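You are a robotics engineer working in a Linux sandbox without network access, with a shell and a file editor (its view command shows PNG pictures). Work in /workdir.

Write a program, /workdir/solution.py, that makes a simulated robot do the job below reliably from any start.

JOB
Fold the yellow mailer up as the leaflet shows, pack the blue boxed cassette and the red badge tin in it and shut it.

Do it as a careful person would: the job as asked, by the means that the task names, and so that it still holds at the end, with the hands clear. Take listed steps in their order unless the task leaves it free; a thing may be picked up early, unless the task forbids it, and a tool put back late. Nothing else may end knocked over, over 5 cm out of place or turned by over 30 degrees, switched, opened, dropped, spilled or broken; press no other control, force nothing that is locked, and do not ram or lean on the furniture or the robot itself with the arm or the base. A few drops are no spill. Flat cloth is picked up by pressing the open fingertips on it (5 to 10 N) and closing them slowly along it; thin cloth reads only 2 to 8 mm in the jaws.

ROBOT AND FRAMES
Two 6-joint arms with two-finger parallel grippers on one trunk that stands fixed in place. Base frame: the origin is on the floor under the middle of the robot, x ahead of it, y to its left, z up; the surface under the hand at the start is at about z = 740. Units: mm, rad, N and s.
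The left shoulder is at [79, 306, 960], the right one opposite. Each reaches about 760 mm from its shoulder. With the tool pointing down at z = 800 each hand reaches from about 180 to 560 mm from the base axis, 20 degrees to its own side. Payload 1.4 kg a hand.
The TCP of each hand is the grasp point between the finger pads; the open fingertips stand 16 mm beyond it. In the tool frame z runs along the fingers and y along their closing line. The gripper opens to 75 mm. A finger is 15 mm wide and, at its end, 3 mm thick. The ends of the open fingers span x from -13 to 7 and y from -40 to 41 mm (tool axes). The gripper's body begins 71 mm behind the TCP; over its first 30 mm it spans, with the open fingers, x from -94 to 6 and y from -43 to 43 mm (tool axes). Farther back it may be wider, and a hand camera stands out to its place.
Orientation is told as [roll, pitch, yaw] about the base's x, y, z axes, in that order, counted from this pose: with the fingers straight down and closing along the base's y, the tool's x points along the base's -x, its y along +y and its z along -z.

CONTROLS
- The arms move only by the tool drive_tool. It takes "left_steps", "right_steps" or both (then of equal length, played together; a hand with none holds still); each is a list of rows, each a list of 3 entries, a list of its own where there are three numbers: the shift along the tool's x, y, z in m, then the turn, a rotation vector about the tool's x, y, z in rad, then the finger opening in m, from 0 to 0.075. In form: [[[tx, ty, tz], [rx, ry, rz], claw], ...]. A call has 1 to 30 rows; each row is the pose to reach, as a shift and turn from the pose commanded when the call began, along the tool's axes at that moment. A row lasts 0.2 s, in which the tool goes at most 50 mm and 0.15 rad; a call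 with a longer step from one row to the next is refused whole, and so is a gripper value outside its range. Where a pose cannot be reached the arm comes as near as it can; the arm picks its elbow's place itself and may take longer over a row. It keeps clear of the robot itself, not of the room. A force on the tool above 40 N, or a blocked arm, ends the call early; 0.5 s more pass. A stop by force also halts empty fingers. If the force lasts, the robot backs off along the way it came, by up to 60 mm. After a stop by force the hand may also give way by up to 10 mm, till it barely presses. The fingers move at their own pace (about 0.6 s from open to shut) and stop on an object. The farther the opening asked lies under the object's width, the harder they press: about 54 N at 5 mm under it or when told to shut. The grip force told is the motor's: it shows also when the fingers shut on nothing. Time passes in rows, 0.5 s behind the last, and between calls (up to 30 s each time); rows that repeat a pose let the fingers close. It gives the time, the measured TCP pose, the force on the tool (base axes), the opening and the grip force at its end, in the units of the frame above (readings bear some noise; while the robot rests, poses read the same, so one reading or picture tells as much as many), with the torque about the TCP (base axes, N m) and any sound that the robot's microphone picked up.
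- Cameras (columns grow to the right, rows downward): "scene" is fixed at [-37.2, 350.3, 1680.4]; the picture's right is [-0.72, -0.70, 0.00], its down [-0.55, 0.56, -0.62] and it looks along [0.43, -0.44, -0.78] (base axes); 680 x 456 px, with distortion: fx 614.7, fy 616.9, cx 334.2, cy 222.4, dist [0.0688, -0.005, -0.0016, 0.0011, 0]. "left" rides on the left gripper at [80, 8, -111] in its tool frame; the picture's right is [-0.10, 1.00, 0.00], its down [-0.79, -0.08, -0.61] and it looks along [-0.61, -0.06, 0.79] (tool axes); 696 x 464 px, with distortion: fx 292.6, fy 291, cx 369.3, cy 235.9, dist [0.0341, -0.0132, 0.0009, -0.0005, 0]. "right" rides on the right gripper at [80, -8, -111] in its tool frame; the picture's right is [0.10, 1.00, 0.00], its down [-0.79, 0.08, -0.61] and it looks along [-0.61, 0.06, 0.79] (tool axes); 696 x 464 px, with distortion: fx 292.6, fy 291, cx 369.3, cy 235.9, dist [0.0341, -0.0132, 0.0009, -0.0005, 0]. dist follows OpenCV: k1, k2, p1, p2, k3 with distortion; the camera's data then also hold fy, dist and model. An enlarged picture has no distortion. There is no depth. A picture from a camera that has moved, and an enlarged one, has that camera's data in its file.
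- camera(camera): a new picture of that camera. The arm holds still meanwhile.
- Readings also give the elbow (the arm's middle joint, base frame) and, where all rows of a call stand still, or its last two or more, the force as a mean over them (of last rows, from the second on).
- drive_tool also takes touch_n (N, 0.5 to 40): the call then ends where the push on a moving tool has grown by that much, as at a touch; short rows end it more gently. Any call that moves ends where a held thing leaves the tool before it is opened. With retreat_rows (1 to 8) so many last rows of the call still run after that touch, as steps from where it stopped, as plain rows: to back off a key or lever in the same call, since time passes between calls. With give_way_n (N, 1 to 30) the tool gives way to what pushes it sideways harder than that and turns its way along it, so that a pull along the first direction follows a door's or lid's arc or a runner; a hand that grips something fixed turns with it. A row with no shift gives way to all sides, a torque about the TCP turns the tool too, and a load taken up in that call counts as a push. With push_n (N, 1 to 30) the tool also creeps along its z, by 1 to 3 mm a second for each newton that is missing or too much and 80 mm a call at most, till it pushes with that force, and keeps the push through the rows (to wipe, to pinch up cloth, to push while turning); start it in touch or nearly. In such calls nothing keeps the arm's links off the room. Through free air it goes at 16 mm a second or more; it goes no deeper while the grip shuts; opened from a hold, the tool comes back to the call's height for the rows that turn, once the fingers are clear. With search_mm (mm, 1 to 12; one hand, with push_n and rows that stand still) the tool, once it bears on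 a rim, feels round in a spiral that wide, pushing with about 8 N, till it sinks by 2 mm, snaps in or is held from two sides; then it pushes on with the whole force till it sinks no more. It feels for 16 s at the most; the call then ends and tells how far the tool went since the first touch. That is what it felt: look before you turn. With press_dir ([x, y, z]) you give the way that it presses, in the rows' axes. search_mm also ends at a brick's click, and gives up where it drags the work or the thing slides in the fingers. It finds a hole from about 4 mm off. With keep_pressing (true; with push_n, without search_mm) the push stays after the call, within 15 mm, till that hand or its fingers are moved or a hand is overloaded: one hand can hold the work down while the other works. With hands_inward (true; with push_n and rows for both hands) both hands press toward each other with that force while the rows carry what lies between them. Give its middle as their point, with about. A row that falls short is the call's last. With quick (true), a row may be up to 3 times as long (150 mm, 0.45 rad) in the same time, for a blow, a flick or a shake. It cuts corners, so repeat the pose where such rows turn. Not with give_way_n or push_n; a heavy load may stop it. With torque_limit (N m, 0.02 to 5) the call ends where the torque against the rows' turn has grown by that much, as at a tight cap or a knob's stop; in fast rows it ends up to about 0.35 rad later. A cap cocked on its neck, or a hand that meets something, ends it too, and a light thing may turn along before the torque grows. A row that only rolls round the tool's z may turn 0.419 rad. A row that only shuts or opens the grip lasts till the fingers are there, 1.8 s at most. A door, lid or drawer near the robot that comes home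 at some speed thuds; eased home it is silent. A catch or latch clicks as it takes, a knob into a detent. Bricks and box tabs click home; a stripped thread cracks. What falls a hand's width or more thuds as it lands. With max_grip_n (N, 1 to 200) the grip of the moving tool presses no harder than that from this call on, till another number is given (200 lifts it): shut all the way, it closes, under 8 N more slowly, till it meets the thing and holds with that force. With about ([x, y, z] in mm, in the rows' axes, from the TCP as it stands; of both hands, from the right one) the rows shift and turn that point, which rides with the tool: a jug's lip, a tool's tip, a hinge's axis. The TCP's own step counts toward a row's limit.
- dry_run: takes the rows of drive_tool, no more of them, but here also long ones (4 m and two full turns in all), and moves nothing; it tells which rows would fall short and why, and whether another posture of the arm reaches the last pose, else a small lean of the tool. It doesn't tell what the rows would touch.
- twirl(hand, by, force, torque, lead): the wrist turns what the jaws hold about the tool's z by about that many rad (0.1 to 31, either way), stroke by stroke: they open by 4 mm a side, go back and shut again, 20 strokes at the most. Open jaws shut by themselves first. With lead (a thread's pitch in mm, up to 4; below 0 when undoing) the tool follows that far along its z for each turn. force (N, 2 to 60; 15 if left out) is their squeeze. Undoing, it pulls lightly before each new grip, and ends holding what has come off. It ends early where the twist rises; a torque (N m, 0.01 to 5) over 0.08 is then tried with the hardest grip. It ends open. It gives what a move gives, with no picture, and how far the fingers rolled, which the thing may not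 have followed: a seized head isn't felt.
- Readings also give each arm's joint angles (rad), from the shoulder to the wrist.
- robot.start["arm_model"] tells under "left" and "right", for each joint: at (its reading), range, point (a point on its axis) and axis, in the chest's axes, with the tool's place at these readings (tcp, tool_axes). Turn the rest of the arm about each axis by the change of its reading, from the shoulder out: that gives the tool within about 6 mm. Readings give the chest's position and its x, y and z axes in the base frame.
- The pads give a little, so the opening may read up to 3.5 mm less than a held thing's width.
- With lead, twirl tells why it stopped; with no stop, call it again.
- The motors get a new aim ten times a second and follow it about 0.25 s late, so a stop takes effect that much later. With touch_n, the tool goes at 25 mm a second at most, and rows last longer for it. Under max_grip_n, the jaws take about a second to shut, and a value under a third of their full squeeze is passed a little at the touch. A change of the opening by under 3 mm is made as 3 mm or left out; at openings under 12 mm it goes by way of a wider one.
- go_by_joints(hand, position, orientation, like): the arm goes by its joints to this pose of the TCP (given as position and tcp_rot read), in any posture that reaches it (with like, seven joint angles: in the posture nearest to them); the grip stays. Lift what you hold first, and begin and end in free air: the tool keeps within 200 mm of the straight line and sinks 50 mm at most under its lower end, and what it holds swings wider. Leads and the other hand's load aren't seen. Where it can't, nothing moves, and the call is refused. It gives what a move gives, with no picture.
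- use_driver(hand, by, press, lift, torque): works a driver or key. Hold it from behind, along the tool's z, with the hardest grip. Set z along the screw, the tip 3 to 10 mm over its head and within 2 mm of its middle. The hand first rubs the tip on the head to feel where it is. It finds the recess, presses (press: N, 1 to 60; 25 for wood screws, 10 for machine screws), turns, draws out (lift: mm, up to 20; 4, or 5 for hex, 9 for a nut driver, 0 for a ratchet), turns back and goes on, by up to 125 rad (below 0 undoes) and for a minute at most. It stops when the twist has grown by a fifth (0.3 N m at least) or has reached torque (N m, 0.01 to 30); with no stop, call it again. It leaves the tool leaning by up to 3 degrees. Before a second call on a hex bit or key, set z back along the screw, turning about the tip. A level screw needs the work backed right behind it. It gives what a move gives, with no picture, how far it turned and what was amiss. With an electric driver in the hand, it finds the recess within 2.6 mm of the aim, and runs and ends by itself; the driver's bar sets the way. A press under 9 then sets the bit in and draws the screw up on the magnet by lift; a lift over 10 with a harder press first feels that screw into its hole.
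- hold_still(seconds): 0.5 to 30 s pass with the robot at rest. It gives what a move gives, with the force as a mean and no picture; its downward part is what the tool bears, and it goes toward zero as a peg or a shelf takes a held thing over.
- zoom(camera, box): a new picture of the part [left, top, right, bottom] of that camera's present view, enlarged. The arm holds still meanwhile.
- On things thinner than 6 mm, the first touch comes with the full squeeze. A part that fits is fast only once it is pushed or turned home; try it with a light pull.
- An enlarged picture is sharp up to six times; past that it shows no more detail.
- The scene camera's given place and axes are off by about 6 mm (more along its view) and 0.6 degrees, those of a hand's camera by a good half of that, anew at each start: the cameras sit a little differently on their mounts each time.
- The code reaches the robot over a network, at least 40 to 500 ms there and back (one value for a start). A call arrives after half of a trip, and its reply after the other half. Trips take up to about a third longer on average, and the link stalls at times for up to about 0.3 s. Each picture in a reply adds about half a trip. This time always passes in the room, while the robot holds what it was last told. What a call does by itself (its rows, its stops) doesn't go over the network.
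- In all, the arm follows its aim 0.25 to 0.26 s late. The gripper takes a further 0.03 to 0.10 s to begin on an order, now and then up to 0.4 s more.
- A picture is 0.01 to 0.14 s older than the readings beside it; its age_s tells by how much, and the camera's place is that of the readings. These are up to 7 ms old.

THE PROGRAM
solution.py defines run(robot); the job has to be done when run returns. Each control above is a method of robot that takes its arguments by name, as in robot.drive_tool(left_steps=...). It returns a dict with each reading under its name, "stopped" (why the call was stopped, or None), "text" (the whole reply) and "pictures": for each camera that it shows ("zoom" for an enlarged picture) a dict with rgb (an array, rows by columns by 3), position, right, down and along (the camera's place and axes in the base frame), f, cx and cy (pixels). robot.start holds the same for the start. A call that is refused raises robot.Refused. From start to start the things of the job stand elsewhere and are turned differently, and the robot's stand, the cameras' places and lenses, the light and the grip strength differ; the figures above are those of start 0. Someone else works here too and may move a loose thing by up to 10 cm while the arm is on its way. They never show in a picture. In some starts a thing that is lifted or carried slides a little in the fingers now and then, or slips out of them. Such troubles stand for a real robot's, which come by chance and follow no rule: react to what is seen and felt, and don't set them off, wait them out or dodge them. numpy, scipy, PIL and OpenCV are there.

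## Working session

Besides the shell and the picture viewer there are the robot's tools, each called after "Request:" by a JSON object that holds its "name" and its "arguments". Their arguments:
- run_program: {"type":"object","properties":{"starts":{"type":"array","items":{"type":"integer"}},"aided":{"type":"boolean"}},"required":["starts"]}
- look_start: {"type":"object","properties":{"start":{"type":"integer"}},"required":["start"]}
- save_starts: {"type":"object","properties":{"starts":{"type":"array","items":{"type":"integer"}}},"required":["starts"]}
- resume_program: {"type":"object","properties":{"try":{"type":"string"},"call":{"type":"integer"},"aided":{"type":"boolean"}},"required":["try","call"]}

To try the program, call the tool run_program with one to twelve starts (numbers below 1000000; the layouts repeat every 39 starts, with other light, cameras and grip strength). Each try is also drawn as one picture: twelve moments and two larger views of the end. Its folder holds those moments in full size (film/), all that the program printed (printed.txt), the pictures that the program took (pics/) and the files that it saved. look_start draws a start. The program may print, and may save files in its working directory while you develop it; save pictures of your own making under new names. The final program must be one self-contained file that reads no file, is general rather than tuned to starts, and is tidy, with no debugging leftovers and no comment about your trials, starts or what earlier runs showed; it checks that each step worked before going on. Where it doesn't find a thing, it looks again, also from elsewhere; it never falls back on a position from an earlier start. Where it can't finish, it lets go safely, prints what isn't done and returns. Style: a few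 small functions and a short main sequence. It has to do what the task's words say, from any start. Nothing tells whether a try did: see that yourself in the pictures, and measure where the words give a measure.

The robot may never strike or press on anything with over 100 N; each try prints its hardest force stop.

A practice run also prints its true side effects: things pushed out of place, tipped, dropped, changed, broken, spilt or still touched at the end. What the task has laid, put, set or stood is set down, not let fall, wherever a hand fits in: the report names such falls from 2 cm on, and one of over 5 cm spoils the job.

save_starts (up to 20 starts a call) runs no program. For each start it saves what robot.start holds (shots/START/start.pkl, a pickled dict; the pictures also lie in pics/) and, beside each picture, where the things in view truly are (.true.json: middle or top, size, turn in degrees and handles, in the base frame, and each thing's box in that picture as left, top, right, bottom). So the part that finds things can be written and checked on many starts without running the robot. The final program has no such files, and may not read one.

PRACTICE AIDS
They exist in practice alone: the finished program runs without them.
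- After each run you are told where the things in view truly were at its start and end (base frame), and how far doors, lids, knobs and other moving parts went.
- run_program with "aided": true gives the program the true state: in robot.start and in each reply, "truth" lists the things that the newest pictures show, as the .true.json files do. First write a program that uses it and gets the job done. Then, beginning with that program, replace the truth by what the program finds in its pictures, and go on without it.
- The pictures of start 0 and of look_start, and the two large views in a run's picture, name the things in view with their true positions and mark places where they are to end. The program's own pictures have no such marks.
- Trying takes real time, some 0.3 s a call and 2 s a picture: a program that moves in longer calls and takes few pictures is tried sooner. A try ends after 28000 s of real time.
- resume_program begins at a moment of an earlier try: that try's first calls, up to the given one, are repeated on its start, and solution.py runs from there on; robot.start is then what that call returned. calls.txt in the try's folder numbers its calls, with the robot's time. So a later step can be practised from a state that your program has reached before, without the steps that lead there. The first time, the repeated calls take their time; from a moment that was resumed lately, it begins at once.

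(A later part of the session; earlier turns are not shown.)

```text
truly, parts that move: yellow mailer front wall turns from 90 (shut) to 0 (open) degrees: 0 at the start, 0 to 145.3 on the way, 89.2 at the end; yellow mailer right front ear turns from 90 (shut) to 0 (open) degrees: -0 at the start, -13.9 to 159 on the way, 89.6 at the end; yellow mailer left back ear turns from 90 (shut) to 0 (open) degrees: 0 at the start, -54.1 to 153.5 on the way, 89.5 at the end; yellow mailer left lid wing turns from 90 (shut) to 0 (open) degrees: 0 at the start, -1.2 to 162.4 on the way, 96.2 at the end; yellow mailer left front ear turns from 90 (shut) to 0 (open) degrees: -0 at the start, -25 to 158.4 on the way, 89.5 at the end; yellow mailer right outer wall turns from 90 (shut) to 0 (open) degrees: -0 at the start, -0.2 to 90.7 on the way, 89.5 at the end; yellow mailer lid turns from 90 (shut) to 0 (open) degrees: -0 at the start, -49.4 to 91.3 on the way, 91.3 at the end; yellow mailer left outer wall turns from 90 (shut) to 0 (open) degrees: -0 at the start, -0.1 to 90.7 on the way, 89.6 at the end

start 313: the program ran to its end; ended at 1345 s after 681 calls; force stops 1, the hardest at 42 N; side effects: none; picture: runs/081_start313/film.png
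truly, at the start (base frame, mm): yellow mailer middle [380.0, -99.0, 741.0], turned -87.0 degrees; blue boxed cassette middle [346.0, 243.0, 783.0], turned -89.0 degrees; yellow mailer inside top [384.0, -98.0, 743.0], turned -87.0 degrees; red badge tin middle [313.0, -359.0, 749.0], turned 164.0 degrees; yellow mailer left front ear middle [290.0, 0.0, 741.0], turned to -0.0 degrees (shut 90.0, open 0.0); yellow mailer left wall top middle [371.0, 49.0, 741.0], turned to 0.0 degrees (shut 90.0, open 0.0); yellow mailer left inner wall middle [369.0, 82.0, 741.0], turned to 0.0 degrees (shut 90.0, open 0.0); yellow mailer left outer wall middle [373.0, 15.0, 741.0], turned to -0.0 degrees (shut 90.0, open 0.0); yellow mailer front wall middle [296.0, -104.0, 741.0], turned to 0.0 degrees (shut 90.0, open 0.0); yellow mailer right front ear middle [303.0, -207.0, 741.0], turned to -0.0 degrees (shut 90.0, open 0.0); yellow mailer right wall top middle [389.0, -246.0, 741.0], turned to 0.0 degrees (shut 90.0, open 0.0); yellow mailer right outer wall middle [387.0, -213.0, 741.0], turned to -0.0 degrees (shut 90.0, open 0.0); yellow mailer right inner wall middle [391.0, -280.0, 741.0], turned to 0.0 degrees (shut 90.0, open 0.0); yellow mailer left back ear middle [456.0, 10.0, 741.0], turned to 0.0 degrees (shut 90.0, open 0.0); cassette stand middle [346.0, 243.0, 750.0], turned -89.0 degrees; yellow mailer right back ear middle [469.0, -197.0, 741.0], turned to 0.0 degrees (shut 90.0, open 0.0)
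truly, at the end (base frame, mm): yellow mailer right wall top middle [383.0, -86.0, 803.0], turned to 88.2 degrees (shut 90.0, open 0.0); yellow mailer left wall top middle [389.0, 74.0, 802.0], turned to 91.3 degrees (shut 90.0, open 0.0); cassette stand middle [349.0, 243.0, 750.0], turned -88.0 degrees; yellow mailer right outer wall middle [383.0, -89.0, 772.0], turned to 89.5 degrees (shut 90.0, open 0.0); yellow mailer left outer wall middle [389.0, 78.0, 772.0], turned to 89.6 degrees (shut 90.0, open 0.0); yellow mailer right inner wall middle [383.0, -82.0, 773.0], turned to 91.1 degrees (shut 90.0, open 0.0); yellow mailer right lid wing middle [384.0, -75.0, 778.0], turned to 97.4 degrees (shut 90.0, open 0.0); yellow mailer left lid wing middle [390.0, 64.0, 778.0], turned to 94.2 degrees (shut 90.0, open 0.0); yellow mailer left inner wall middle [389.0, 71.0, 772.0], turned to 88.1 degrees (shut 90.0, open 0.0); yellow mailer lid middle [386.0, -6.0, 800.0], turned to 91.3 degrees (shut 90.0, open 0.0); yellow mailer front wall middle [332.0, -4.0, 772.0], turned to 89.2 degrees (shut 90.0, open 0.0); yellow mailer tuck flap middle [335.0, -4.0, 771.0], turned to 88.3 degrees (shut 90.0, open 0.0); yellow mailer back wall middle [440.0, -8.0, 772.0], turned to 91.2 degrees (shut 90.0, open 0.0); mailer leaflet middle [754.0, -56.0, 873.0], turned -86.0 degrees
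truly, parts that move: yellow mailer left front ear turns from 90 (shut) to 0 (open) degrees: -0 at the start, -24.9 to 162.4 on the way, 89.5 at the end; yellow mailer left wall top turns from 90 (shut) to 0 (open) degrees: 0 at the start, -1.9 to 98.8 on the way, 91.3 at the end; yellow mailer left inner wall turns from 90 (shut) to 0 (open) degrees: 0 at the start, 0 to 108.3 on the way, 88.1 at the end; yellow mailer left outer wall turns from 90 (shut) to 0 (open) degrees: -0 at the start, -0.1 to 90.6 on the way, 89.6 at the end; yellow mailer front wall turns from 90 (shut) to 0 (open) degrees: 0 at the start, 0 to 145.3 on the way, 89.2 at the end; yellow mailer right front ear turns from 90 (shut) to 0 (open) degrees: -0 at the start, -24.9 to 157.5 on the way, 89.5 at the end; yellow mailer right wall top turns from 90 (shut) to 0 (open) degrees: 0 at the start, -1.3 to 98.7 on the way, 88.2 at the end; yellow mailer right outer wall turns from 90 (shut) to 0 (open) degrees: -0 at the start, -0.1 to 90.9 on the way, 89.5 at the end

start 375: the program ran to its end; ended at 1519 s after 736 calls; force stops 2, the hardest at 40 N; side effects: none; picture: runs/081_start375/film.png
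truly, at the start (base frame, mm): yellow mailer middle [274.0, 66.0, 741.0], turned -81.0 degrees; blue boxed cassette middle [363.0, 383.0, 783.0], turned -92.0 degrees; yellow mailer inside top [278.0, 66.0, 743.0], turned -81.0 degrees; red badge tin middle [346.0, -272.0, 749.0], turned -171.0 degrees; yellow mailer left back ear middle [339.0, 181.0, 741.0], turned to 0.0 degrees (shut 90.0, open 0.0); yellow mailer left lid wing middle [424.0, 186.0, 741.0], turned to 0.0 degrees (shut 90.0, open 0.0); yellow mailer left outer wall middle [255.0, 178.0, 741.0], turned to -0.0 degrees (shut 90.0, open 0.0); yellow mailer left wall top middle [249.0, 211.0, 741.0], turned to 0.0 degrees (shut 90.0, open 0.0); yellow mailer left inner wall middle [244.0, 244.0, 741.0], turned to 0.0 degrees (shut 90.0, open 0.0); yellow mailer back wall middle [357.0, 79.0, 741.0], turned to -0.0 degrees (shut 90.0, open 0.0); yellow mailer lid middle [439.0, 93.0, 741.0], turned to -0.0 degrees (shut 90.0, open 0.0); yellow mailer right outer wall middle [292.0, -47.0, 741.0], turned to -0.0 degrees (shut 90.0, open 0.0); yellow mailer right wall top middle [298.0, -80.0, 741.0], turned to 0.0 degrees (shut 90.0, open 0.0); yellow mailer right inner wall middle [303.0, -113.0, 741.0], turned to 0.0 degrees (shut 90.0, open 0.0); yellow mailer right front ear middle [209.0, -50.0, 741.0], turned to -0.0 degrees (shut 90.0, open 0.0); yellow mailer left front ear middle [175.0, 154.0, 741.0], turned to -0.0 degrees (shut 90.0, open 0.0)
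truly, at the end (base frame, mm): yellow mailer right wall top middle [385.0, -77.0, 803.0], turned to 88.0 degrees (shut 90.0, open 0.0); yellow mailer left wall top middle [388.0, 83.0, 803.0], turned to 86.1 degrees (shut 90.0, open 0.0); yellow mailer right outer wall middle [385.0, -81.0, 772.0], turned to 89.5 degrees (shut 90.0, open 0.0); yellow mailer left outer wall middle [388.0, 86.0, 772.0], turned to 89.6 degrees (shut 90.0, open 0.0); yellow mailer right inner wall middle [385.0, -74.0, 773.0], turned to 91.3 degrees (shut 90.0, open 0.0); yellow mailer right lid wing middle [386.0, -67.0, 778.0], turned to 96.2 degrees (shut 90.0, open 0.0); yellow mailer left inner wall middle [388.0, 79.0, 773.0], turned to 93.2 degrees (shut 90.0, open 0.0); yellow mailer left lid wing middle [389.0, 72.0, 778.0], turned to 96.2 degrees (shut 90.0, open 0.0); yellow mailer lid middle [387.0, 3.0, 800.0], turned to 91.3 degrees (shut 90.0, open 0.0); yellow mailer front wall middle [332.0, 4.0, 772.0], turned to 89.2 degrees (shut 90.0, open 0.0); yellow mailer tuck flap middle [335.0, 4.0, 771.0], turned to 88.3 degrees (shut 90.0, open 0.0); yellow mailer back wall middle [440.0, 2.0, 772.0], turned to 91.2 degrees (shut 90.0, open 0.0); cassette stand middle [367.0, 383.0, 750.0], turned -92.0 degrees; mailer leaflet middle [745.0, 27.0, 873.0], turned -105.0 degrees
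truly, parts that move: yellow mailer left back ear turns from 90 (shut) to 0 (open) degrees: 0 at the start, -48.4 to 152.6 on the way, 89.5 at the end; yellow mailer left lid wing turns from 90 (shut) to 0 (open) degrees: 0 at the start, -1.4 to 162.5 on the way, 96.2 at the end; yellow mailer left outer wall turns from 90 (shut) to 0 (open) degrees: -0 at the start, -0.1 to 90.7 on the way, 89.6 at the end; yellow mailer left wall top turns from 90 (shut) to 0 (open) degrees: 0 at the start, -0.1 to 98.7 on the way, 86.1 at the end; yellow mailer left inner wall turns from 90 (shut) to 0 (open) degrees: 0 at the start, 0 to 102.8 on the way, 93.2 at the end; yellow mailer back wall turns from 90 (shut) to 0 (open) degrees: -0 at the start, -0.2 to 151.9 on the way, 91.2 at the end; yellow mailer lid turns from 90 (shut) to 0 (open) degrees: -0 at the start, -53.5 to 91.3 on the way, 91.3 at the end; yellow mailer right outer wall turns from 90 (shut) to 0 (open) degrees: -0 at the start, -0.1 to 90.7 on the way, 89.5 at the end

start 410: the program ran to its end; ended at 1519 s after 654 calls; force stops 0; side effects: none; picture: runs/081_start410/film.png
truly, at the start (base frame, mm): yellow mailer middle [469.0, -95.0, 741.0], turned -80.0 degrees; blue boxed cassette middle [525.0, 244.0, 783.0], turned -90.0 degrees; yellow mailer inside top [473.0, -95.0, 743.0], turned -80.0 degrees; red badge tin middle [519.0, -387.0, 749.0], turned 164.0 degrees; yellow mailer left front ear middle [369.0, -8.0, 741.0], turned to -0.0 degrees (shut 90.0, open 0.0); yellow mailer left inner wall middle [437.0, 83.0, 741.0], turned to 0.0 degrees (shut 90.0, open 0.0); yellow mailer left wall top middle [443.0, 50.0, 741.0], turned to 0.0 degrees (shut 90.0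, open 0.0); yellow mailer left outer wall middle [449.0, 17.0, 741.0], turned to -0.0 degrees (shut 90.0, open 0.0); yellow mailer front wall middle [386.0, -110.0, 741.0], turned to 0.0 degrees (shut 90.0, open 0.0); yellow mailer left back ear middle [533.0, 21.0, 741.0], turned to 0.0 degrees (shut 90.0, open 0.0); cassette stand middle [525.0, 244.0, 750.0], turned -90.0 degrees; yellow mailer back wall middle [553.0, -80.0, 741.0], turned to -0.0 degrees (shut 90.0, open 0.0); yellow mailer left lid wing middle [618.0, 27.0, 741.0], turned to 0.0 degrees (shut 90.0, open 0.0); yellow mailer right front ear middle [406.0, -212.0, 741.0], turned to -0.0 degrees (shut 90.0, open 0.0); yellow mailer right outer wall middle [489.0, -208.0, 741.0], turned to -0.0 degrees (shut 90.0, open 0.0); yellow mailer lid middle [634.0, -66.0, 741.0], turned to -0.0 degrees (shut 90.0, open 0.0)
truly, at the end (base frame, mm): yellow mailer left wall top middle [376.0, 69.0, 803.0], turned to 88.9 degrees (shut 90.0, open 0.0); yellow mailer right wall top middle [369.0, -91.0, 803.0], turned to 87.4 degrees (shut 90.0, open 0.0); yellow mailer left outer wall middle [376.0, 73.0, 772.0], turned to 89.5 degrees (shut 90.0, open 0.0); yellow mailer right outer wall middle [369.0, -94.0, 772.0], turned to 89.5 degrees (shut 90.0, open 0.0); yellow mailer left inner wall middle [375.0, 66.0, 773.0], turned to 90.4 degrees (shut 90.0, open 0.0); yellow mailer left lid wing middle [376.0, 58.0, 778.0], turned to 97.6 degrees (shut 90.0, open 0.0); yellow mailer right inner wall middle [370.0, -87.0, 773.0], turned to 91.9 degrees (shut 90.0, open 0.0); yellow mailer right lid wing middle [371.0, -80.0, 778.0], turned to 96.5 degrees (shut 90.0, open 0.0); yellow mailer lid middle [373.0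, -11.0, 800.0], turned to 91.4 degrees (shut 90.0, open 0.0); yellow mailer front wall middle [318.0, -9.0, 772.0], turned to 89.3 degrees (shut 90.0, open 0.0); yellow mailer tuck flap middle [321.0, -9.0, 771.0], turned to 88.2 degrees (shut 90.0, open 0.0); yellow mailer back wall middle [426.0, -13.0, 772.0], turned to 91.1 degrees (shut 90.0, open 0.0); cassette stand middle [531.0, 244.0, 750.0], turned -90.0 degrees
truly, parts that move: yellow mailer left front ear turns from 90 (shut) to 0 (open) degrees: -0 at the start, -27.9 to 164 on the way, 89.5 at the end; yellow mailer left inner wall turns from 90 (shut) to 0 (open) degrees: 0 at the start, 0 to 105.1 on the way, 90.4 at the end; yellow mailer left wall top turns from 90 (shut) to 0 (open) degrees: 0 at the start, -0.8 to 98.6 on the way, 88.9 at the end; yellow mailer left outer wall turns from 90 (shut) to 0 (open) degrees: -0 at the start, -0.1 to 90.7 on the way, 89.5 at the end; yellow mailer front wall turns from 90 (shut) to 0 (open) degrees: 0 at the start, 0 to 146.9 on the way, 89.3 at the end; yellow mailer left back ear turns from 90 (shut) to 0 (open) degrees: 0 at the start, -57.6 to 155 on the way, 89.5 at the end; yellow mailer back wall turns from 90 (shut) to 0 (open) degrees: -0 at the start, -0.1 to 154.6 on the way, 91.1 at the end; yellow mailer left lid wing turns from 90 (shut) to 0 (open) degrees: 0 at the start, -2 to 163.2 on the way, 97.6 at the end

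start 436: the program ran to its end; ended at 1155 s after 595 calls; force stops 0; side effects: none; picture: runs/081_start436/film.png
truly, at the start (base frame, mm): yellow mailer middle [464.0, 51.0, 741.0], turned -108.0 degrees; blue boxed cassette middle [552.0, 429.0, 783.0], turned -91.0 degrees; yellow mailer inside top [467.0, 50.0, 743.0], turned -108.0 degrees; red badge tin middle [472.0, -216.0, 749.0], turned -176.0 degrees; yellow mailer left front ear middle [416.0, 175.0, 741.0], turned to -0.0 degrees (shut 90.0, open 0.0); yellow mailer front wall middle [383.0, 77.0, 741.0], turned to 0.0 degrees (shut 90.0, open 0.0); yellow mailer left outer wall middle [498.0, 160.0, 741.0], turned to -0.0 degrees (shut 90.0, open 0.0); yellow mailer left wall top middle [508.0, 192.0, 741.0], turned to 0.0 degrees (shut 90.0, open 0.0); yellow mailer left inner wall middle [519.0, 224.0, 741.0], turned to 0.0 degrees (shut 90.0, open 0.0); yellow mailer right front ear middle [353.0, -22.0, 741.0], turned to -0.0 degrees (shut 90.0, open 0.0); yellow mailer left back ear middle [574.0, 125.0, 741.0], turned to 0.0 degrees (shut 90.0, open 0.0); yellow mailer back wall middle [544.0, 26.0, 741.0], turned to -0.0 degrees (shut 90.0, open 0.0); yellow mailer right outer wall middle [429.0, -57.0, 741.0], turned to -0.0 degrees (shut 90.0, open 0.0); cassette stand middle [552.0, 429.0, 750.0], turned -91.0 degrees; yellow mailer right wall top middle [419.0, -90.0, 741.0], turned to 0.0 degrees (shut 90.0, open 0.0); yellow mailer right inner wall middle [408.0, -121.0, 741.0], turned to 0.0 degrees (shut 90.0, open 0.0)
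truly, at the end (base frame, mm): yellow mailer left wall top middle [383.0, 78.0, 803.0], turned to 86.4 degrees (shut 90.0, open 0.0); yellow mailer right wall top middle [378.0, -82.0, 803.0], turned to 86.8 degrees (shut 90.0, open 0.0); yellow mailer left outer wall middle [383.0, 82.0, 772.0], turned to 89.6 degrees (shut 90.0, open 0.0); yellow mailer right outer wall middle [378.0, -85.0, 772.0], turned to 89.6 degrees (shut 90.0, open 0.0); yellow mailer left inner wall middle [383.0, 75.0, 773.0], turned to 92.9 degrees (shut 90.0, open 0.0); yellow mailer right inner wall middle [378.0, -78.0, 773.0], turned to 92.5 degrees (shut 90.0, open 0.0); yellow mailer left lid wing middle [383.0, 68.0, 778.0], turned to 95.4 degrees (shut 90.0, open 0.0); yellow mailer right lid wing middle [379.0, -71.0, 778.0], turned to 96.2 degrees (shut 90.0, open 0.0); yellow mailer lid middle [381.0, -2.0, 800.0], turned to 91.3 degrees (shut 90.0, open 0.0); yellow mailer front wall middle [326.0, 0.0, 772.0], turned to 89.2 degrees (shut 90.0, open 0.0); yellow mailer tuck flap middle [329.0, 0.0, 771.0], turned to 88.3 degrees (shut 90.0, open 0.0); yellow mailer back wall middle [434.0, -4.0, 772.0], turned to 91.2 degrees (shut 90.0, open 0.0); cassette stand middle [554.0, 429.0, 750.0], turned -91.0 degrees
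truly, parts that move: yellow mailer left front ear turns from 90 (shut) to 0 (open) degrees: -0 at the start, -26 to 156.2 on the way, 89.5 at the end; yellow mailer front wall turns from 90 (shut) to 0 (open) degrees: 0 at the start, 0 to 145.7 on the way, 89.2 at the end; yellow mailer left outer wall turns from 90 (shut) to 0 (open) degrees: -0 at the start, -0.2 to 90.7 on the way, 89.6 at the end; yellow mailer left wall top turns from 90 (shut) to 0 (open) degrees: 0 at the start, -0.6 to 99.5 on the way, 86.4 at the end; yellow mailer left inner wall turns from 90 (shut) to 0 (open) degrees: 0 at the start, 0 to 106.4 on the way, 92.9 at the end; yellow mailer right front ear turns from 90 (shut) to 0 (open) degrees: -0 at the start, -26 to 162.5 on the way, 89.5 at the end; yellow mailer left back ear turns from 90 (shut) to 0 (open) degrees: 0 at the start, -56.1 to 153.4 on the way, 89.5 at the end; yellow mailer back wall turns from 90 (shut) to 0 (open) degrees: -0 at the start, -0 to 154.1 on the way, 91.2 at the end

start 505: the program ran to its end; ended at 1321 s after 650 calls; force stops 0; side effects: none; picture: runs/081_start505/film.png
truly, at the start (base frame, mm): yellow mailer middle [484.0, 30.0, 741.0], turned -121.0 degrees; blue boxed cassette middle [524.0, 368.0, 783.0], turned -92.0 degrees; yellow mailer inside top [487.0, 28.0, 743.0], turned -121.0 degrees; red badge tin middle [461.0, -248.0, 749.0], turned -167.0 degrees; yellow mailer right front ear middle [359.0, -16.0, 741.0], turned to -0.0 degrees (shut 90.0, open 0.0); yellow mailer right inner wall middle [391.0, -125.0, 741.0], turned to 0.0 degrees (shut 90.0, open 0.0); yellow mailer right wall top middle [408.0, -97.0, 741.0], turned to 0.0 degrees (shut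 90.0, open 0.0); yellow mailer right outer wall middle [425.0, -68.0, 741.0], turned to -0.0 degrees (shut 90.0, open 0.0); yellow mailer front wall middle [412.0, 73.0, 741.0], turned to 0.0 degrees (shut 90.0, open 0.0); yellow mailer left front ear middle [466.0, 162.0, 741.0], turned to -0.0 degrees (shut 90.0, open 0.0); yellow mailer right back ear middle [502.0, -101.0, 741.0], turned to 0.0 degrees (shut 90.0, open 0.0); yellow mailer left outer wall middle [542.0, 128.0, 741.0], turned to -0.0 degrees (shut 90.0, open 0.0); yellow mailer left wall top middle [560.0, 157.0, 741.0], turned to 0.0 degrees (shut 90.0, open 0.0); yellow mailer left inner wall middle [577.0, 186.0, 741.0], turned to 0.0 degrees (shut 90.0, open 0.0); yellow mailer back wall middle [557.0, -13.0, 741.0], turned to -0.0 degrees (shut 90.0, open 0.0); cassette stand middle [524.0, 368.0, 750.0], turned -92.0 degrees
truly, at the end (base frame, mm): yellow mailer right wall top middle [395.0, -87.0, 803.0], turned to 83.1 degrees (shut 90.0, open 0.0); yellow mailer left wall top middle [397.0, 74.0, 803.0], turned to 81.2 degrees (shut 90.0, open 0.0); yellow mailer right outer wall middle [395.0, -90.0, 772.0], turned to 89.6 degrees (shut 90.0, open 0.0); yellow mailer right inner wall middle [395.0, -83.0, 773.0], turned to 96.2 degrees (shut 90.0, open 0.0); yellow mailer left outer wall middle [397.0, 77.0, 772.0], turned to 89.6 degrees (shut 90.0, open 0.0); yellow mailer right lid wing middle [396.0, -75.0, 778.0], turned to 97.9 degrees (shut 90.0, open 0.0); yellow mailer left inner wall middle [397.0, 70.0, 774.0], turned to 98.0 degrees (shut 90.0, open 0.0); yellow mailer left lid wing middle [398.0, 64.0, 778.0], turned to 95.2 degrees (shut 90.0, open 0.0); yellow mailer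 lid middle [396.0, -6.0, 800.0], turned to 91.3 degrees (shut 90.0, open 0.0); yellow mailer front wall middle [342.0, -6.0, 772.0], turned to 89.2 degrees (shut 90.0, open 0.0); yellow mailer tuck flap middle [345.0, -6.0, 771.0], turned to 88.2 degrees (shut 90.0, open 0.0); yellow mailer back wall middle [449.0, -7.0, 772.0], turned to 91.2 degrees (shut 90.0, open 0.0); cassette stand middle [527.0, 368.0, 750.0], turned -92.0 degrees
truly, parts that move: yellow mailer right front ear turns from 90 (shut) to 0 (open) degrees: -0 at the start, -27.9 to 158.1 on the way, 89.5 at the end; yellow mailer right inner wall turns from 90 (shut) to 0 (open) degrees: 0 at the start, 0 to 106.4 on the way, 96.2 at the end; yellow mailer right wall top turns from 90 (shut) to 0 (open) degrees: 0 at the start, -0.5 to 98.8 on the way, 83.1 at the end; yellow mailer right outer wall turns from 90 (shut) to 0 (open) degrees: -0 at the start, -0.1 to 90.7 on the way, 89.6 at the end; yellow mailer front wall turns from 90 (shut) to 0 (open) degrees: 0 at the start, 0 to 147 on the way, 89.2 at the end; yellow mailer left front ear turns from 90 (shut) to 0 (open) degrees: -0 at the start, -27.9 to 163.1 on the way, 89.8 at the end; yellow mailer right back ear turns from 90 (shut) to 0 (open) degrees: 0 at the start, -55 to 157.4 on the way, 89.5 at the end; yellow mailer left outer wall turns from 90 (shut) to 0 (open) degrees: -0 at the start, -2.4 to 90.7 on the way, 89.6 at the end

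start 515: the program ran to its end; ended at 1474 s after 674 calls; force stops 0; side effects: none; picture: runs/081_start515/film.png
truly, at the start (base frame, mm): yellow mailer middle [365.0, -71.0, 741.0], turned -120.0 degrees; blue boxed cassette middle [392.0, 234.0, 783.0], turned -87.0 degrees; yellow mailer inside top [368.0, -73.0, 743.0], turned -120.0 degrees; red badge tin middle [362.0, -399.0, 749.0], turned -165.0 degrees; yellow mailer left front ear middle [346.0, 60.0, 741.0], turned to -0.0 degrees (shut 90.0, open 0.0); yellow mailer right back ear middle [384.0, -203.0, 741.0], turned to 0.0 degrees (shut 90.0, open 0.0); yellow mailer right outer wall middle [307.0, -170.0, 741.0], turned to -0.0 degrees (shut 90.0, open 0.0); yellow mailer right wall top middle [290.0, -199.0, 741.0], turned to 0.0 degrees (shut 90.0, open 0.0); yellow mailer right inner wall middle [273.0, -228.0, 741.0], turned to 0.0 degrees (shut 90.0, open 0.0); yellow mailer left outer wall middle [422.0, 27.0, 741.0], turned to -0.0 degrees (shut 90.0, open 0.0); yellow mailer left wall top middle [440.0, 56.0, 741.0], turned to 0.0 degrees (shut 90.0, open 0.0); yellow mailer right front ear middle [240.0, -119.0, 741.0], turned to -0.0 degrees (shut 90.0, open 0.0); yellow mailer right lid wing middle [461.0, -238.0, 741.0], turned to 0.0 degrees (shut 90.0, open 0.0); yellow mailer front wall middle [292.0, -29.0, 741.0], turned to 0.0 degrees (shut 90.0, open 0.0); yellow mailer back wall middle [438.0, -114.0, 741.0], turned to -0.0 degrees (shut 90.0, open 0.0); yellow mailer left inner wall middle [456.0, 85.0, 741.0], turned to 0.0 degrees (shut 90.0, open 0.0)
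truly, at the end (base frame, mm): yellow mailer right wall top middle [386.0, -87.0, 802.0], turned to 92.5 degrees (shut 90.0, open 0.0); yellow mailer left wall top middle [388.0, 73.0, 802.0], turned to 92.5 degrees (shut 90.0, open 0.0); cassette stand middle [396.0, 234.0, 750.0], turned -88.0 degrees; yellow mailer right outer wall middle [386.0, -90.0, 772.0], turned to 89.6 degrees (shut 90.0, open 0.0); yellow mailer left outer wall middle [388.0, 77.0, 772.0], turned to 89.6 degrees (shut 90.0, open 0.0); yellow mailer left lid wing middle [389.0, 64.0, 778.0], turned to 92.1 degrees (shut 90.0, open 0.0); yellow mailer right lid wing middle [387.0, -76.0, 778.0], turned to 96.0 degrees (shut 90.0, open 0.0); yellow mailer right inner wall middle [386.0, -83.0, 772.0], turned to 86.9 degrees (shut 90.0, open 0.0); yellow mailer left inner wall middle [388.0, 70.0, 772.0], turned to 86.8 degrees (shut 90.0, open 0.0); yellow mailer lid middle [387.0, -7.0, 800.0], turned to 91.3 degrees (shut 90.0, open 0.0); yellow mailer front wall middle [333.0, -6.0, 772.0], turned to 89.2 degrees (shut 90.0, open 0.0); yellow mailer tuck flap middle [336.0, -6.0, 771.0], turned to 88.3 degrees (shut 90.0, open 0.0); yellow mailer back wall middle [441.0, -8.0, 772.0], turned to 91.2 degrees (shut 90.0, open 0.0)
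truly, parts that move: yellow mailer left front ear turns from 90 (shut) to 0 (open) degrees: -0 at the start, -22.4 to 158.1 on the way, 89.5 at the end; yellow mailer right back ear turns from 90 (shut) to 0 (open) degrees: 0 at the start, -45 to 153.1 on the way, 89.5 at the end; yellow mailer right outer wall turns from 90 (shut) to 0 (open) degrees: -0 at the start, -0.2 to 90.7 on the way, 89.6 at the end; yellow mailer right wall top turns from 90 (shut) to 0 (open) degrees: 0 at the start, -0.1 to 98.6 on the way, 92.5 at the end; yellow mailer right inner wall turns from 90 (shut) to 0 (open) degrees: 0 at the start, 0 to 107.7 on the way, 86.9 at the end; yellow mailer left outer wall turns from 90 (shut) to 0 (open) degrees: -0 at the start, -0.1 to 90.7 on the way, 89.6 at the end; yellow mailer left wall top turns from 90 (shut) to 0 (open) degrees: 0 at the start, -0.4 to 98.6 on the way, 92.5 at the end; yellow mailer right front ear turns from 90 (shut) to 0 (open) degrees: -0 at the start, -22.4 to 161.2 on the way, 89.5 at the end

start 567: the program ran to its end; ended at 1168 s after 654 calls; force stops 1, the hardest at 40 N; side effects: none; picture: runs/081_start567/film.png
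truly, at the start (base frame, mm): yellow mailer middle [351.0, -12.0, 741.0], turned -36.0 degrees; blue boxed cassette middle [450.0, 334.0, 783.0], turned -93.0 degrees; yellow mailer inside top [353.0, -8.0, 743.0], turned -36.0 degrees; red badge tin middle [360.0, -277.0, 749.0], turned -160.0 degrees; yellow mailer left back ear middle [315.0, 116.0, 741.0], turned to 0.0 degrees (shut 90.0, open 0.0); yellow mailer front wall middle [302.0, -80.0, 741.0], turned to 0.0 degrees (shut 90.0, open 0.0); yellow mailer left outer wall middle [258.0, 55.0, 741.0], turned to -0.0 degrees (shut 90.0, open 0.0); yellow mailer right front ear middle [387.0, -140.0, 741.0], turned to -0.0 degrees (shut 90.0, open 0.0); yellow mailer left lid wing middle [372.0, 180.0, 741.0], turned to 0.0 degrees (shut 90.0, open 0.0); yellow mailer left wall top middle [231.0, 74.0, 741.0], turned to -0.0 degrees (shut 90.0, open 0.0); yellow mailer back wall middle [400.0, 57.0, 741.0], turned to -0.0 degrees (shut 90.0, open 0.0); yellow mailer left inner wall middle [204.0, 94.0, 741.0], turned to -0.0 degrees (shut 90.0, open 0.0); yellow mailer right outer wall middle [444.0, -78.0, 741.0], turned to -0.0 degrees (shut 90.0, open 0.0); yellow mailer left front ear middle [218.0, -19.0, 741.0], turned to -0.0 degrees (shut 90.0, open 0.0); yellow mailer lid middle [448.0, 125.0, 741.0], turned to -0.0 degrees (shut 90.0, open 0.0); yellow mailer right wall top middle [471.0, -98.0, 741.0], turned to 0.0 degrees (shut 90.0, open 0.0)
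truly, at the end (base frame, mm): yellow mailer middle [374.0, 1.0, 741.0], turned -89.0 degrees; yellow mailer left wall top middle [372.0, 82.0, 803.0], turned to 86.2 degrees (shut 90.0, open 0.0); yellow mailer right wall top middle [375.0, -79.0, 803.0], turned to 86.3 degrees (shut 90.0, open 0.0); yellow mailer left outer wall middle [372.0, 85.0, 772.0], turned to 89.6 degrees (shut 90.0, open 0.0); yellow mailer right outer wall middle [375.0, -82.0, 772.0], turned to 89.6 degrees (shut 90.0, open 0.0); yellow mailer left inner wall middle [373.0, 78.0, 773.0], turned to 93.1 degrees (shut 90.0, open 0.0); yellow mailer left lid wing middle [374.0, 71.0, 778.0], turned to 96.1 degrees (shut 90.0, open 0.0); yellow mailer right inner wall middle [375.0, -75.0, 773.0], turned to 93.1 degrees (shut 90.0, open 0.0); yellow mailer right lid wing middle [376.0, -68.0, 778.0], turned to 96.2 degrees (shut 90.0, open 0.0); yellow mailer lid middle [374.0, 1.0, 800.0], turned to 91.3 degrees (shut 90.0, open 0.0); yellow mailer front wall middle [319.0, 1.0, 772.0], turned to 89.2 degrees (shut 90.0, open 0.0); yellow mailer tuck flap middle [322.0, 1.0, 771.0], turned to 88.3 degrees (shut 90.0, open 0.0); cassette stand middle [452.0, 333.0, 750.0], turned -93.0 degrees; yellow mailer back wall middle [427.0, 2.0, 772.0], turned to 91.3 degrees (shut 90.0, open 0.0)
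truly, parts that move: yellow mailer left back ear turns from 90 (shut) to 0 (open) degrees: 0 at the start, -45.9 to 145.7 on the way, 89.5 at the end; yellow mailer front wall turns from 90 (shut) to 0 (open) degrees: 0 at the start, 0 to 147.8 on the way, 89.2 at the end; yellow mailer left outer wall turns from 90 (shut) to 0 (open) degrees: -0 at the start, -0.1 to 90.7 on the way, 89.6 at the end; yellow mailer right front ear turns from 90 (shut) to 0 (open) degrees: -0 at the start, -31.4 to 160.8 on the way, 89.5 at the end; yellow mailer left lid wing turns from 90 (shut) to 0 (open) degrees: 0 at the start, 0 to 161.1 on the way, 96.1 at the end; yellow mailer left wall top turns from 90 (shut) to 0 (open) degrees: -0 at the start, -0.2 to 98.7 on the way, 86.2 at the end; yellow mailer back wall turns from 90 (shut) to 0 (open) degrees: -0 at the start, -0 to 151.3 on the way, 91.3 at the end; yellow mailer left inner wall turns from 90 (shut) to 0 (open) degrees: -0 at the start, -0 to 105.5 on the way, 93.1 at the end

start 610: the program ran to its end; ended at 1411 s after 671 calls; force stops 3, the hardest at 42 N; side effects: none; picture: runs/081_start610/film.png
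truly, at the start (base frame, mm): yellow mailer middle [329.0, -99.0, 741.0], turned -85.0 degrees; blue boxed cassette middle [396.0, 200.0, 783.0], turned -88.0 degrees; yellow mailer inside top [333.0, -98.0, 743.0], turned -85.0 degrees; red badge tin middle [367.0, -422.0, 749.0], turned 164.0 degrees; yellow mailer left outer wall middle [319.0, 15.0, 741.0], turned to -0.0 degrees (shut 90.0, open 0.0); yellow mailer left front ear middle [237.0, -3.0, 741.0], turned to -0.0 degrees (shut 90.0, open 0.0); yellow mailer left wall top middle [315.0, 49.0, 741.0], turned to 0.0 degrees (shut 90.0, open 0.0); yellow mailer left inner wall middle [312.0, 82.0, 741.0], turned to 0.0 degrees (shut 90.0, open 0.0); yellow mailer front wall middle [245.0, -106.0, 741.0], turned to 0.0 degrees (shut 90.0, open 0.0); yellow mailer left back ear middle [402.0, 12.0, 741.0], turned to 0.0 degrees (shut 90.0, open 0.0); yellow mailer back wall middle [413.0, -91.0, 741.0], turned to -0.0 degrees (shut 90.0, open 0.0); yellow mailer right inner wall middle [345.0, -279.0, 741.0], turned to 0.0 degrees (shut 90.0, open 0.0); yellow mailer right wall top middle [342.0, -246.0, 741.0], turned to 0.0 degrees (shut 90.0, open 0.0); yellow mailer right front ear middle [255.0, -209.0, 741.0], turned to -0.0 degrees (shut 90.0, open 0.0); yellow mailer left lid wing middle [487.0, 11.0, 741.0], turned to 0.0 degrees (shut 90.0, open 0.0); yellow mailer right outer wall middle [339.0, -212.0, 741.0], turned to -0.0 degrees (shut 90.0, open 0.0)
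truly, at the end (base frame, mm): yellow mailer left wall top middle [389.0, 81.0, 802.0], turned to 92.3 degrees (shut 90.0, open 0.0); yellow mailer right wall top middle [389.0, -79.0, 803.0], turned to 87.1 degrees (shut 90.0, open 0.0); cassette stand middle [398.0, 200.0, 750.0], turned -87.0 degrees; yellow mailer left outer wall middle [389.0, 85.0, 772.0], turned to 89.6 degrees (shut 90.0, open 0.0); yellow mailer right outer wall middle [389.0, -82.0, 772.0], turned to 89.6 degrees (shut 90.0, open 0.0); yellow mailer left inner wall middle [389.0, 78.0, 772.0], turned to 87.0 degrees (shut 90.0, open 0.0); yellow mailer left lid wing middle [390.0, 71.0, 778.0], turned to 96.2 degrees (shut 90.0, open 0.0); yellow mailer right inner wall middle [389.0, -75.0, 773.0], turned to 92.2 degrees (shut 90.0, open 0.0); yellow mailer right lid wing middle [390.0, -68.0, 778.0], turned to 96.2 degrees (shut 90.0, open 0.0); yellow mailer lid middle [390.0, 1.0, 800.0], turned to 91.3 degrees (shut 90.0, open 0.0); yellow mailer front wall middle [335.0, 1.0, 772.0], turned to 89.2 degrees (shut 90.0, open 0.0); yellow mailer tuck flap middle [338.0, 1.0, 771.0], turned to 88.3 degrees (shut 90.0, open 0.0); yellow mailer back wall middle [443.0, 1.0, 772.0], turned to 91.2 degrees (shut 90.0, open 0.0)
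truly, parts that move: yellow mailer left outer wall turns from 90 (shut) to 0 (open) degrees: -0 at the start, -0.1 to 90.7 on the way, 89.6 at the end; yellow mailer left front ear turns from 90 (shut) to 0 (open) degrees: -0 at the start, -27.9 to 154.8 on the way, 89.5 at the end; yellow mailer left wall top turns from 90 (shut) to 0 (open) degrees: 0 at the start, -0.4 to 98.6 on the way, 92.3 at the end; yellow mailer left inner wall turns from 90 (shut) to 0 (open) degrees: 0 at the start, 0 to 105.6 on the way, 87 at the end; yellow mailer front wall turns from 90 (shut) to 0 (open) degrees: 0 at the start, 0 to 146.7 on the way, 89.2 at the end; yellow mailer left back ear turns from 90 (shut) to 0 (open) degrees: 0 at the start, -50.9 to 156 on the way, 89.5 at the end; yellow mailer back wall turns from 90 (shut) to 0 (open) degrees: -0 at the start, -0.2 to 153.2 on the way, 91.2 at the end; yellow mailer right inner wall turns from 90 (shut) to 0 (open) degrees: 0 at the start, -0.1 to 106.6 on the way, 92.2 at the end

start 624: the program ran to its end; ended at 1381 s after 713 calls; force stops 0; side effects: none; picture: runs/081_start624/film.png
truly, at the start (base frame, mm): yellow mailer middle [363.0, -132.0, 741.0], turned -58.0 degrees; blue boxed cassette middle [447.0, 196.0, 783.0], turned -91.0 degrees; yellow mailer inside top [367.0, -130.0, 743.0], turned -58.0 degrees; red badge tin middle [371.0, -445.0, 749.0], turned -152.0 degrees; cassette stand middle [447.0, 196.0, 750.0], turned -91.0 degrees; order slip middle [520.0, 680.0, 880.0], its own corners [[415.0, 754.0, 880.0], [415.0, 606.0, 880.0], [625.0, 606.0, 880.0], [625.0, 754.0, 880.0]], 99% lying open; yellow mailer right front ear middle [347.0, -264.0, 741.0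], turned to -0.0 degrees (shut 90.0, open 0.0); yellow mailer right inner wall middle [459.0, -286.0, 741.0], turned to 0.0 degrees (shut 90.0, open 0.0); yellow mailer front wall middle [292.0, -177.0, 741.0], turned to 0.0 degrees (shut 90.0, open 0.0); yellow mailer right wall top middle [441.0, -258.0, 741.0], turned to 0.0 degrees (shut 90.0, open 0.0); yellow mailer left inner wall middle [268.0, 22.0, 741.0], turned to 0.0 degrees (shut 90.0, open 0.0); yellow mailer right outer wall middle [424.0, -229.0, 741.0], turned to -0.0 degrees (shut 90.0, open 0.0); yellow mailer left lid wing middle [456.0, 36.0, 741.0], turned to 0.0 degrees (shut 90.0, open 0.0)
truly, at the end (base frame, mm): yellow mailer left wall top middle [377.0, 80.0, 802.0], turned to 92.3 degrees (shut 90.0, open 0.0); yellow mailer right wall top middle [374.0, -80.0, 803.0], turned to 89.8 degrees (shut 90.0, open 0.0); yellow mailer left outer wall middle [378.0, 83.0, 772.0], turned to 89.6 degrees (shut 90.0, open 0.0); yellow mailer right outer wall middle [374.0, -84.0, 772.0], turned to 89.5 degrees (shut 90.0, open 0.0); yellow mailer left inner wall middle [377.0, 76.0, 772.0], turned to 87.1 degrees (shut 90.0, open 0.0); yellow mailer left lid wing middle [378.0, 69.0, 778.0], turned to 96.1 degrees (shut 90.0, open 0.0); yellow mailer right inner wall middle [375.0, -77.0, 773.0], turned to 89.6 degrees (shut 90.0, open 0.0); yellow mailer right lid wing middle [376.0, -70.0, 778.0], turned to 94.7 degrees (shut 90.0, open 0.0); cassette stand middle [448.0, 196.0, 750.0], turned -91.0 degrees; yellow mailer lid middle [376.0, 0.0, 800.0], turned to 91.3 degrees (shut 90.0, open 0.0); yellow mailer front wall middle [322.0, 1.0, 772.0], turned to 89.2 degrees (shut 90.0, open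 0.0); yellow mailer tuck flap middle [325.0, 1.0, 771.0], turned to 88.3 degrees (shut 90.0, open 0.0); yellow mailer back wall middle [429.0, -1.0, 772.0], turned to 91.2 degrees (shut 90.0, open 0.0)
truly, parts that move: yellow mailer right front ear turns from 90 (shut) to 0 (open) degrees: -0 at the start, -27.9 to 160.3 on the way, 89.5 at the end; yellow mailer right inner wall turns from 90 (shut) to 0 (open) degrees: 0 at the start, 0 to 103 on the way, 89.6 at the end; yellow mailer front wall turns from 90 (shut) to 0 (open) degrees: 0 at the start, 0 to 146.8 on the way, 89.2 at the end; yellow mailer right wall top turns from 90 (shut) to 0 (open) degrees: 0 at the start, -0.8 to 99.4 on the way, 89.8 at the end; yellow mailer left inner wall turns from 90 (shut) to 0 (open) degrees: 0 at the start, 0 to 104.5 on the way, 87.1 at the end; yellow mailer right outer wall turns from 90 (shut) to 0 (open) degrees: -0 at the start, -0.1 to 90.8 on the way, 89.5 at the end; yellow mailer left lid wing turns from 90 (shut) to 0 (open) degrees: 0 at the start, -1.6 to 160.9 on the way, 96.1 at the end; yellow mailer left back ear turns from 90 (shut) to 0 (open) degrees: 0 at the start, -47.1 to 140.2 on the way, 89.5 at the end
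```

```bash
cd /workdir && cmp solution.py bak/final_081.py && echo same && for d in runs/081_start*; do echo "$d: printed=$(wc -c < $d/printed.txt) $(cmp -s $d/solution.py solution.py && echo same-program) pics=$(ls $d/pics/*.png | wc -l)"; done; ls runs/081_start505/film; tail -60 runs/081_start505/calls.txt | grep -c camera; ls runs/081_start505/pics/*.png | tail -30 | xargs -n1 basename | tr '\n' ' '
```

```text
same
runs/081_start233: printed=0 same-program pics=107
runs/081_start270: printed=0 same-program pics=103
runs/081_start301: printed=0 same-program pics=101
runs/081_start313: printed=0 same-program pics=103
runs/081_start375: printed=0 same-program pics=112
runs/081_start410: printed=0 same-program pics=102
runs/081_start436: printed=0 same-program pics=92
runs/081_start505: printed=0 same-program pics=100
runs/081_start515: printed=0 same-program pics=101
runs/081_start567: printed=0 same-program pics=101
runs/081_start610: printed=0 same-program pics=102
runs/081_start624: printed=0 same-program pics=112
00_0s.png
01_48s.png
02_82s.png
03_137s.png
04_217s.png
05_303s.png
06_465s.png
07_610s.png
08_751s.png
09_928s.png
10_1086s.png
11_1321s.png
8
527_left.png 536_left.png 543_left.png 544_right.png 548_left.png 551_left.png 554_left.png 569_left.png 572_left.png 575_right.png 579_right.png 592_right.png 595_right.png 600_left.png 609_left.png 610_right.png 619_left.png 620_right.png 630_right.png 639_left.png 640_right.png 650_left.png 651_right.png 658_left.png 659_right.png 664_left.png 700_left.png 701_right.png 711_left.png 712_right.png 
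```

View /workdir/runs/081_start505/film.png

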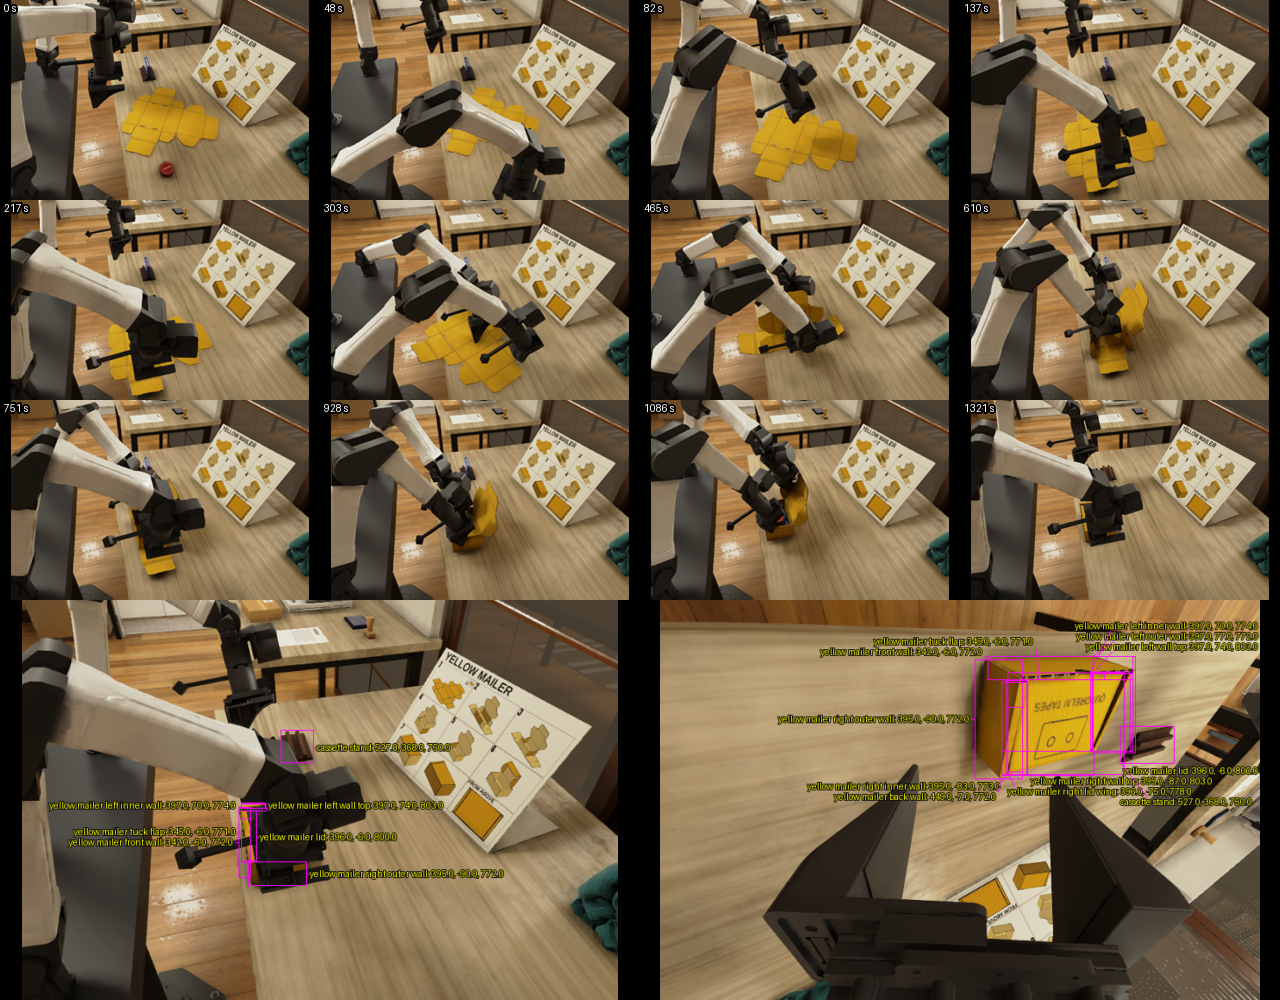

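```bash
cd /workdir && python3 - <<'E'
import glob,os,cv2,numpy as np
tiles=[]
for s in (233,270,301,313,375,410,436,505,515,567,610,624):
    fs=sorted(glob.glob(f'runs/081_start{s}/pics/*.png'),key=lambda f:int(os.path.basename(f).split('_')[0]))
    def masks(f):
        im=cv2.imread(f); b,g,r=np.moveaxis(im.astype(float),2,0)
        return im,(r-g>0.27*(r+g+30))&(g-b<0.25*(r-g)),b-np.maximum(r,g)>0.25*(b+15),(g-b)/(g+b+15)>0.45
    best=None
    for f in fs[-24:-4]:
        im,red,blue,y=masks(f)
        sc=min(red.sum(),blue.sum())
        if best is None or sc>best[0]: best=(sc,f,im,red)
    def crop(im,m,h=150):
        n,l,st,c=cv2.connectedComponentsWithStats(m.astype(np.uint8)); k=1+st[1:,4].argmax()
        x,y=int(np.clip(c[k,0],h,im.shape[1]-h)),int(np.clip(c[k,1],h*.8,im.shape[0]-h*.8))
        return cv2.resize(im[y-int(h*.8):y+int(h*.8),x-h:x+h],(260,208))
    a=crop(best[2],best[3]); im,_,_,y=masks(fs[-1]); b=crop(im,y,120)
    t=np.hstack([a,b]); cv2.putText(t,str(s),(4,18),0,0.6,(255,255,255),2); tiles.append(t)
cv2.imwrite('/tmp/mont.png',np.vstack([np.hstack(tiles[i:i+3]) for i in range(0,12,3)]))
E
```

```text
(no output)
```

View /tmp/mont.png

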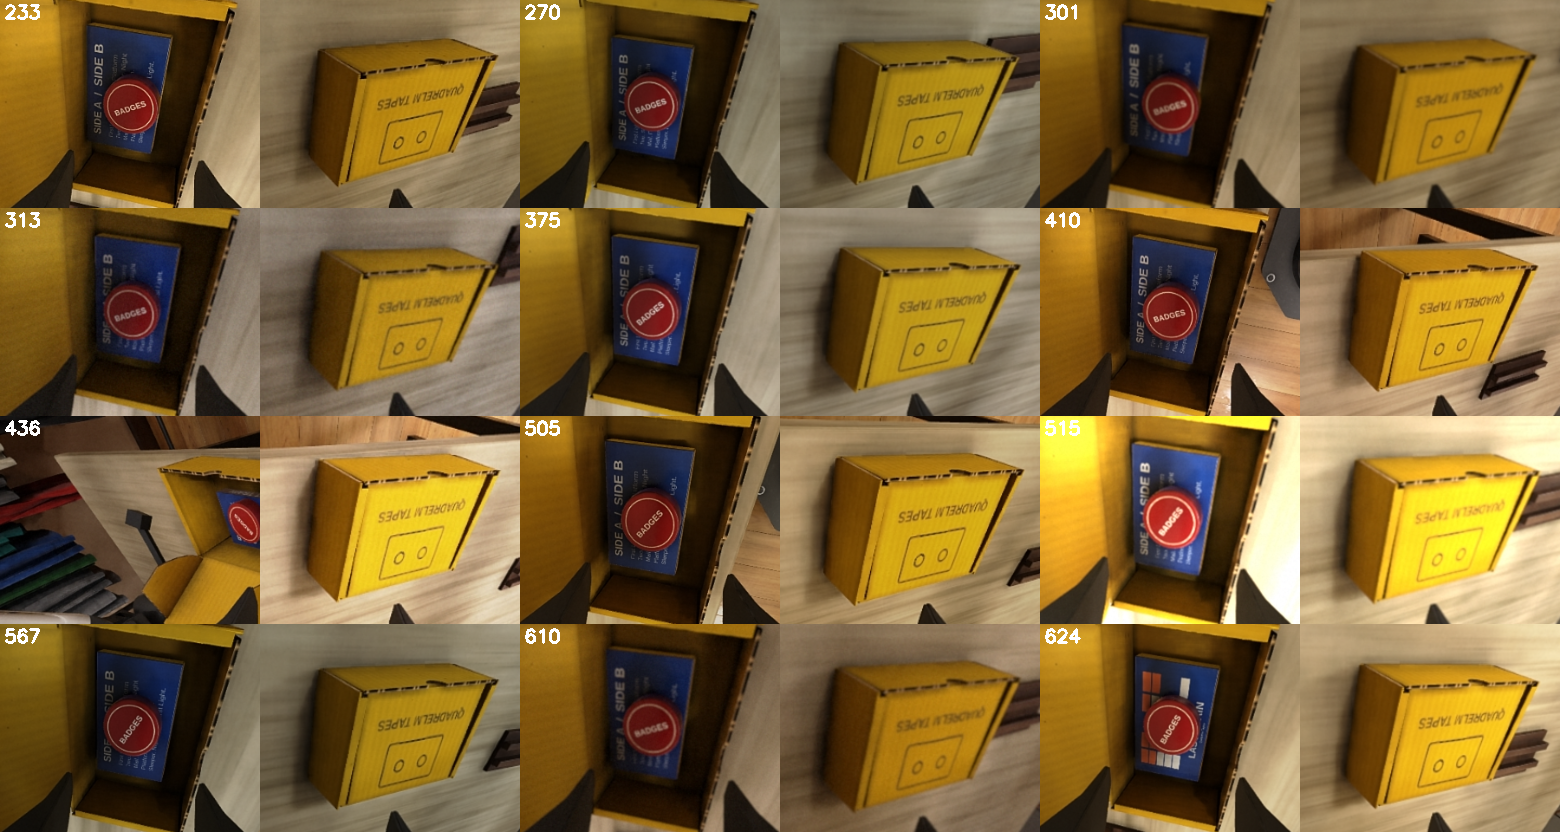

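```bash
cd /workdir && python3 - <<'E'
import glob,os,cv2,numpy as np
def pics(s): return sorted(glob.glob(f'runs/081_start{s}/pics/*.png'),key=lambda f:int(os.path.basename(f).split('_')[0]))
def lab(f):
    t=cv2.resize(cv2.imread(f),(390,260)); cv2.putText(t,f.split('start')[1].split('/')[0]+' '+os.path.basename(f)[:-4],(4,18),0,0.6,(255,255,255),2); return t
a=pics(624); b=pics(410)
tiles=[lab(f) for f in a[-32:-18]]+[lab(f) for f in b[-2:]]
cv2.imwrite('/tmp/mont.png',np.vstack([np.hstack(tiles[i:i+4]) for i in range(0,16,4)]))
E
```

```text
(no output)
```

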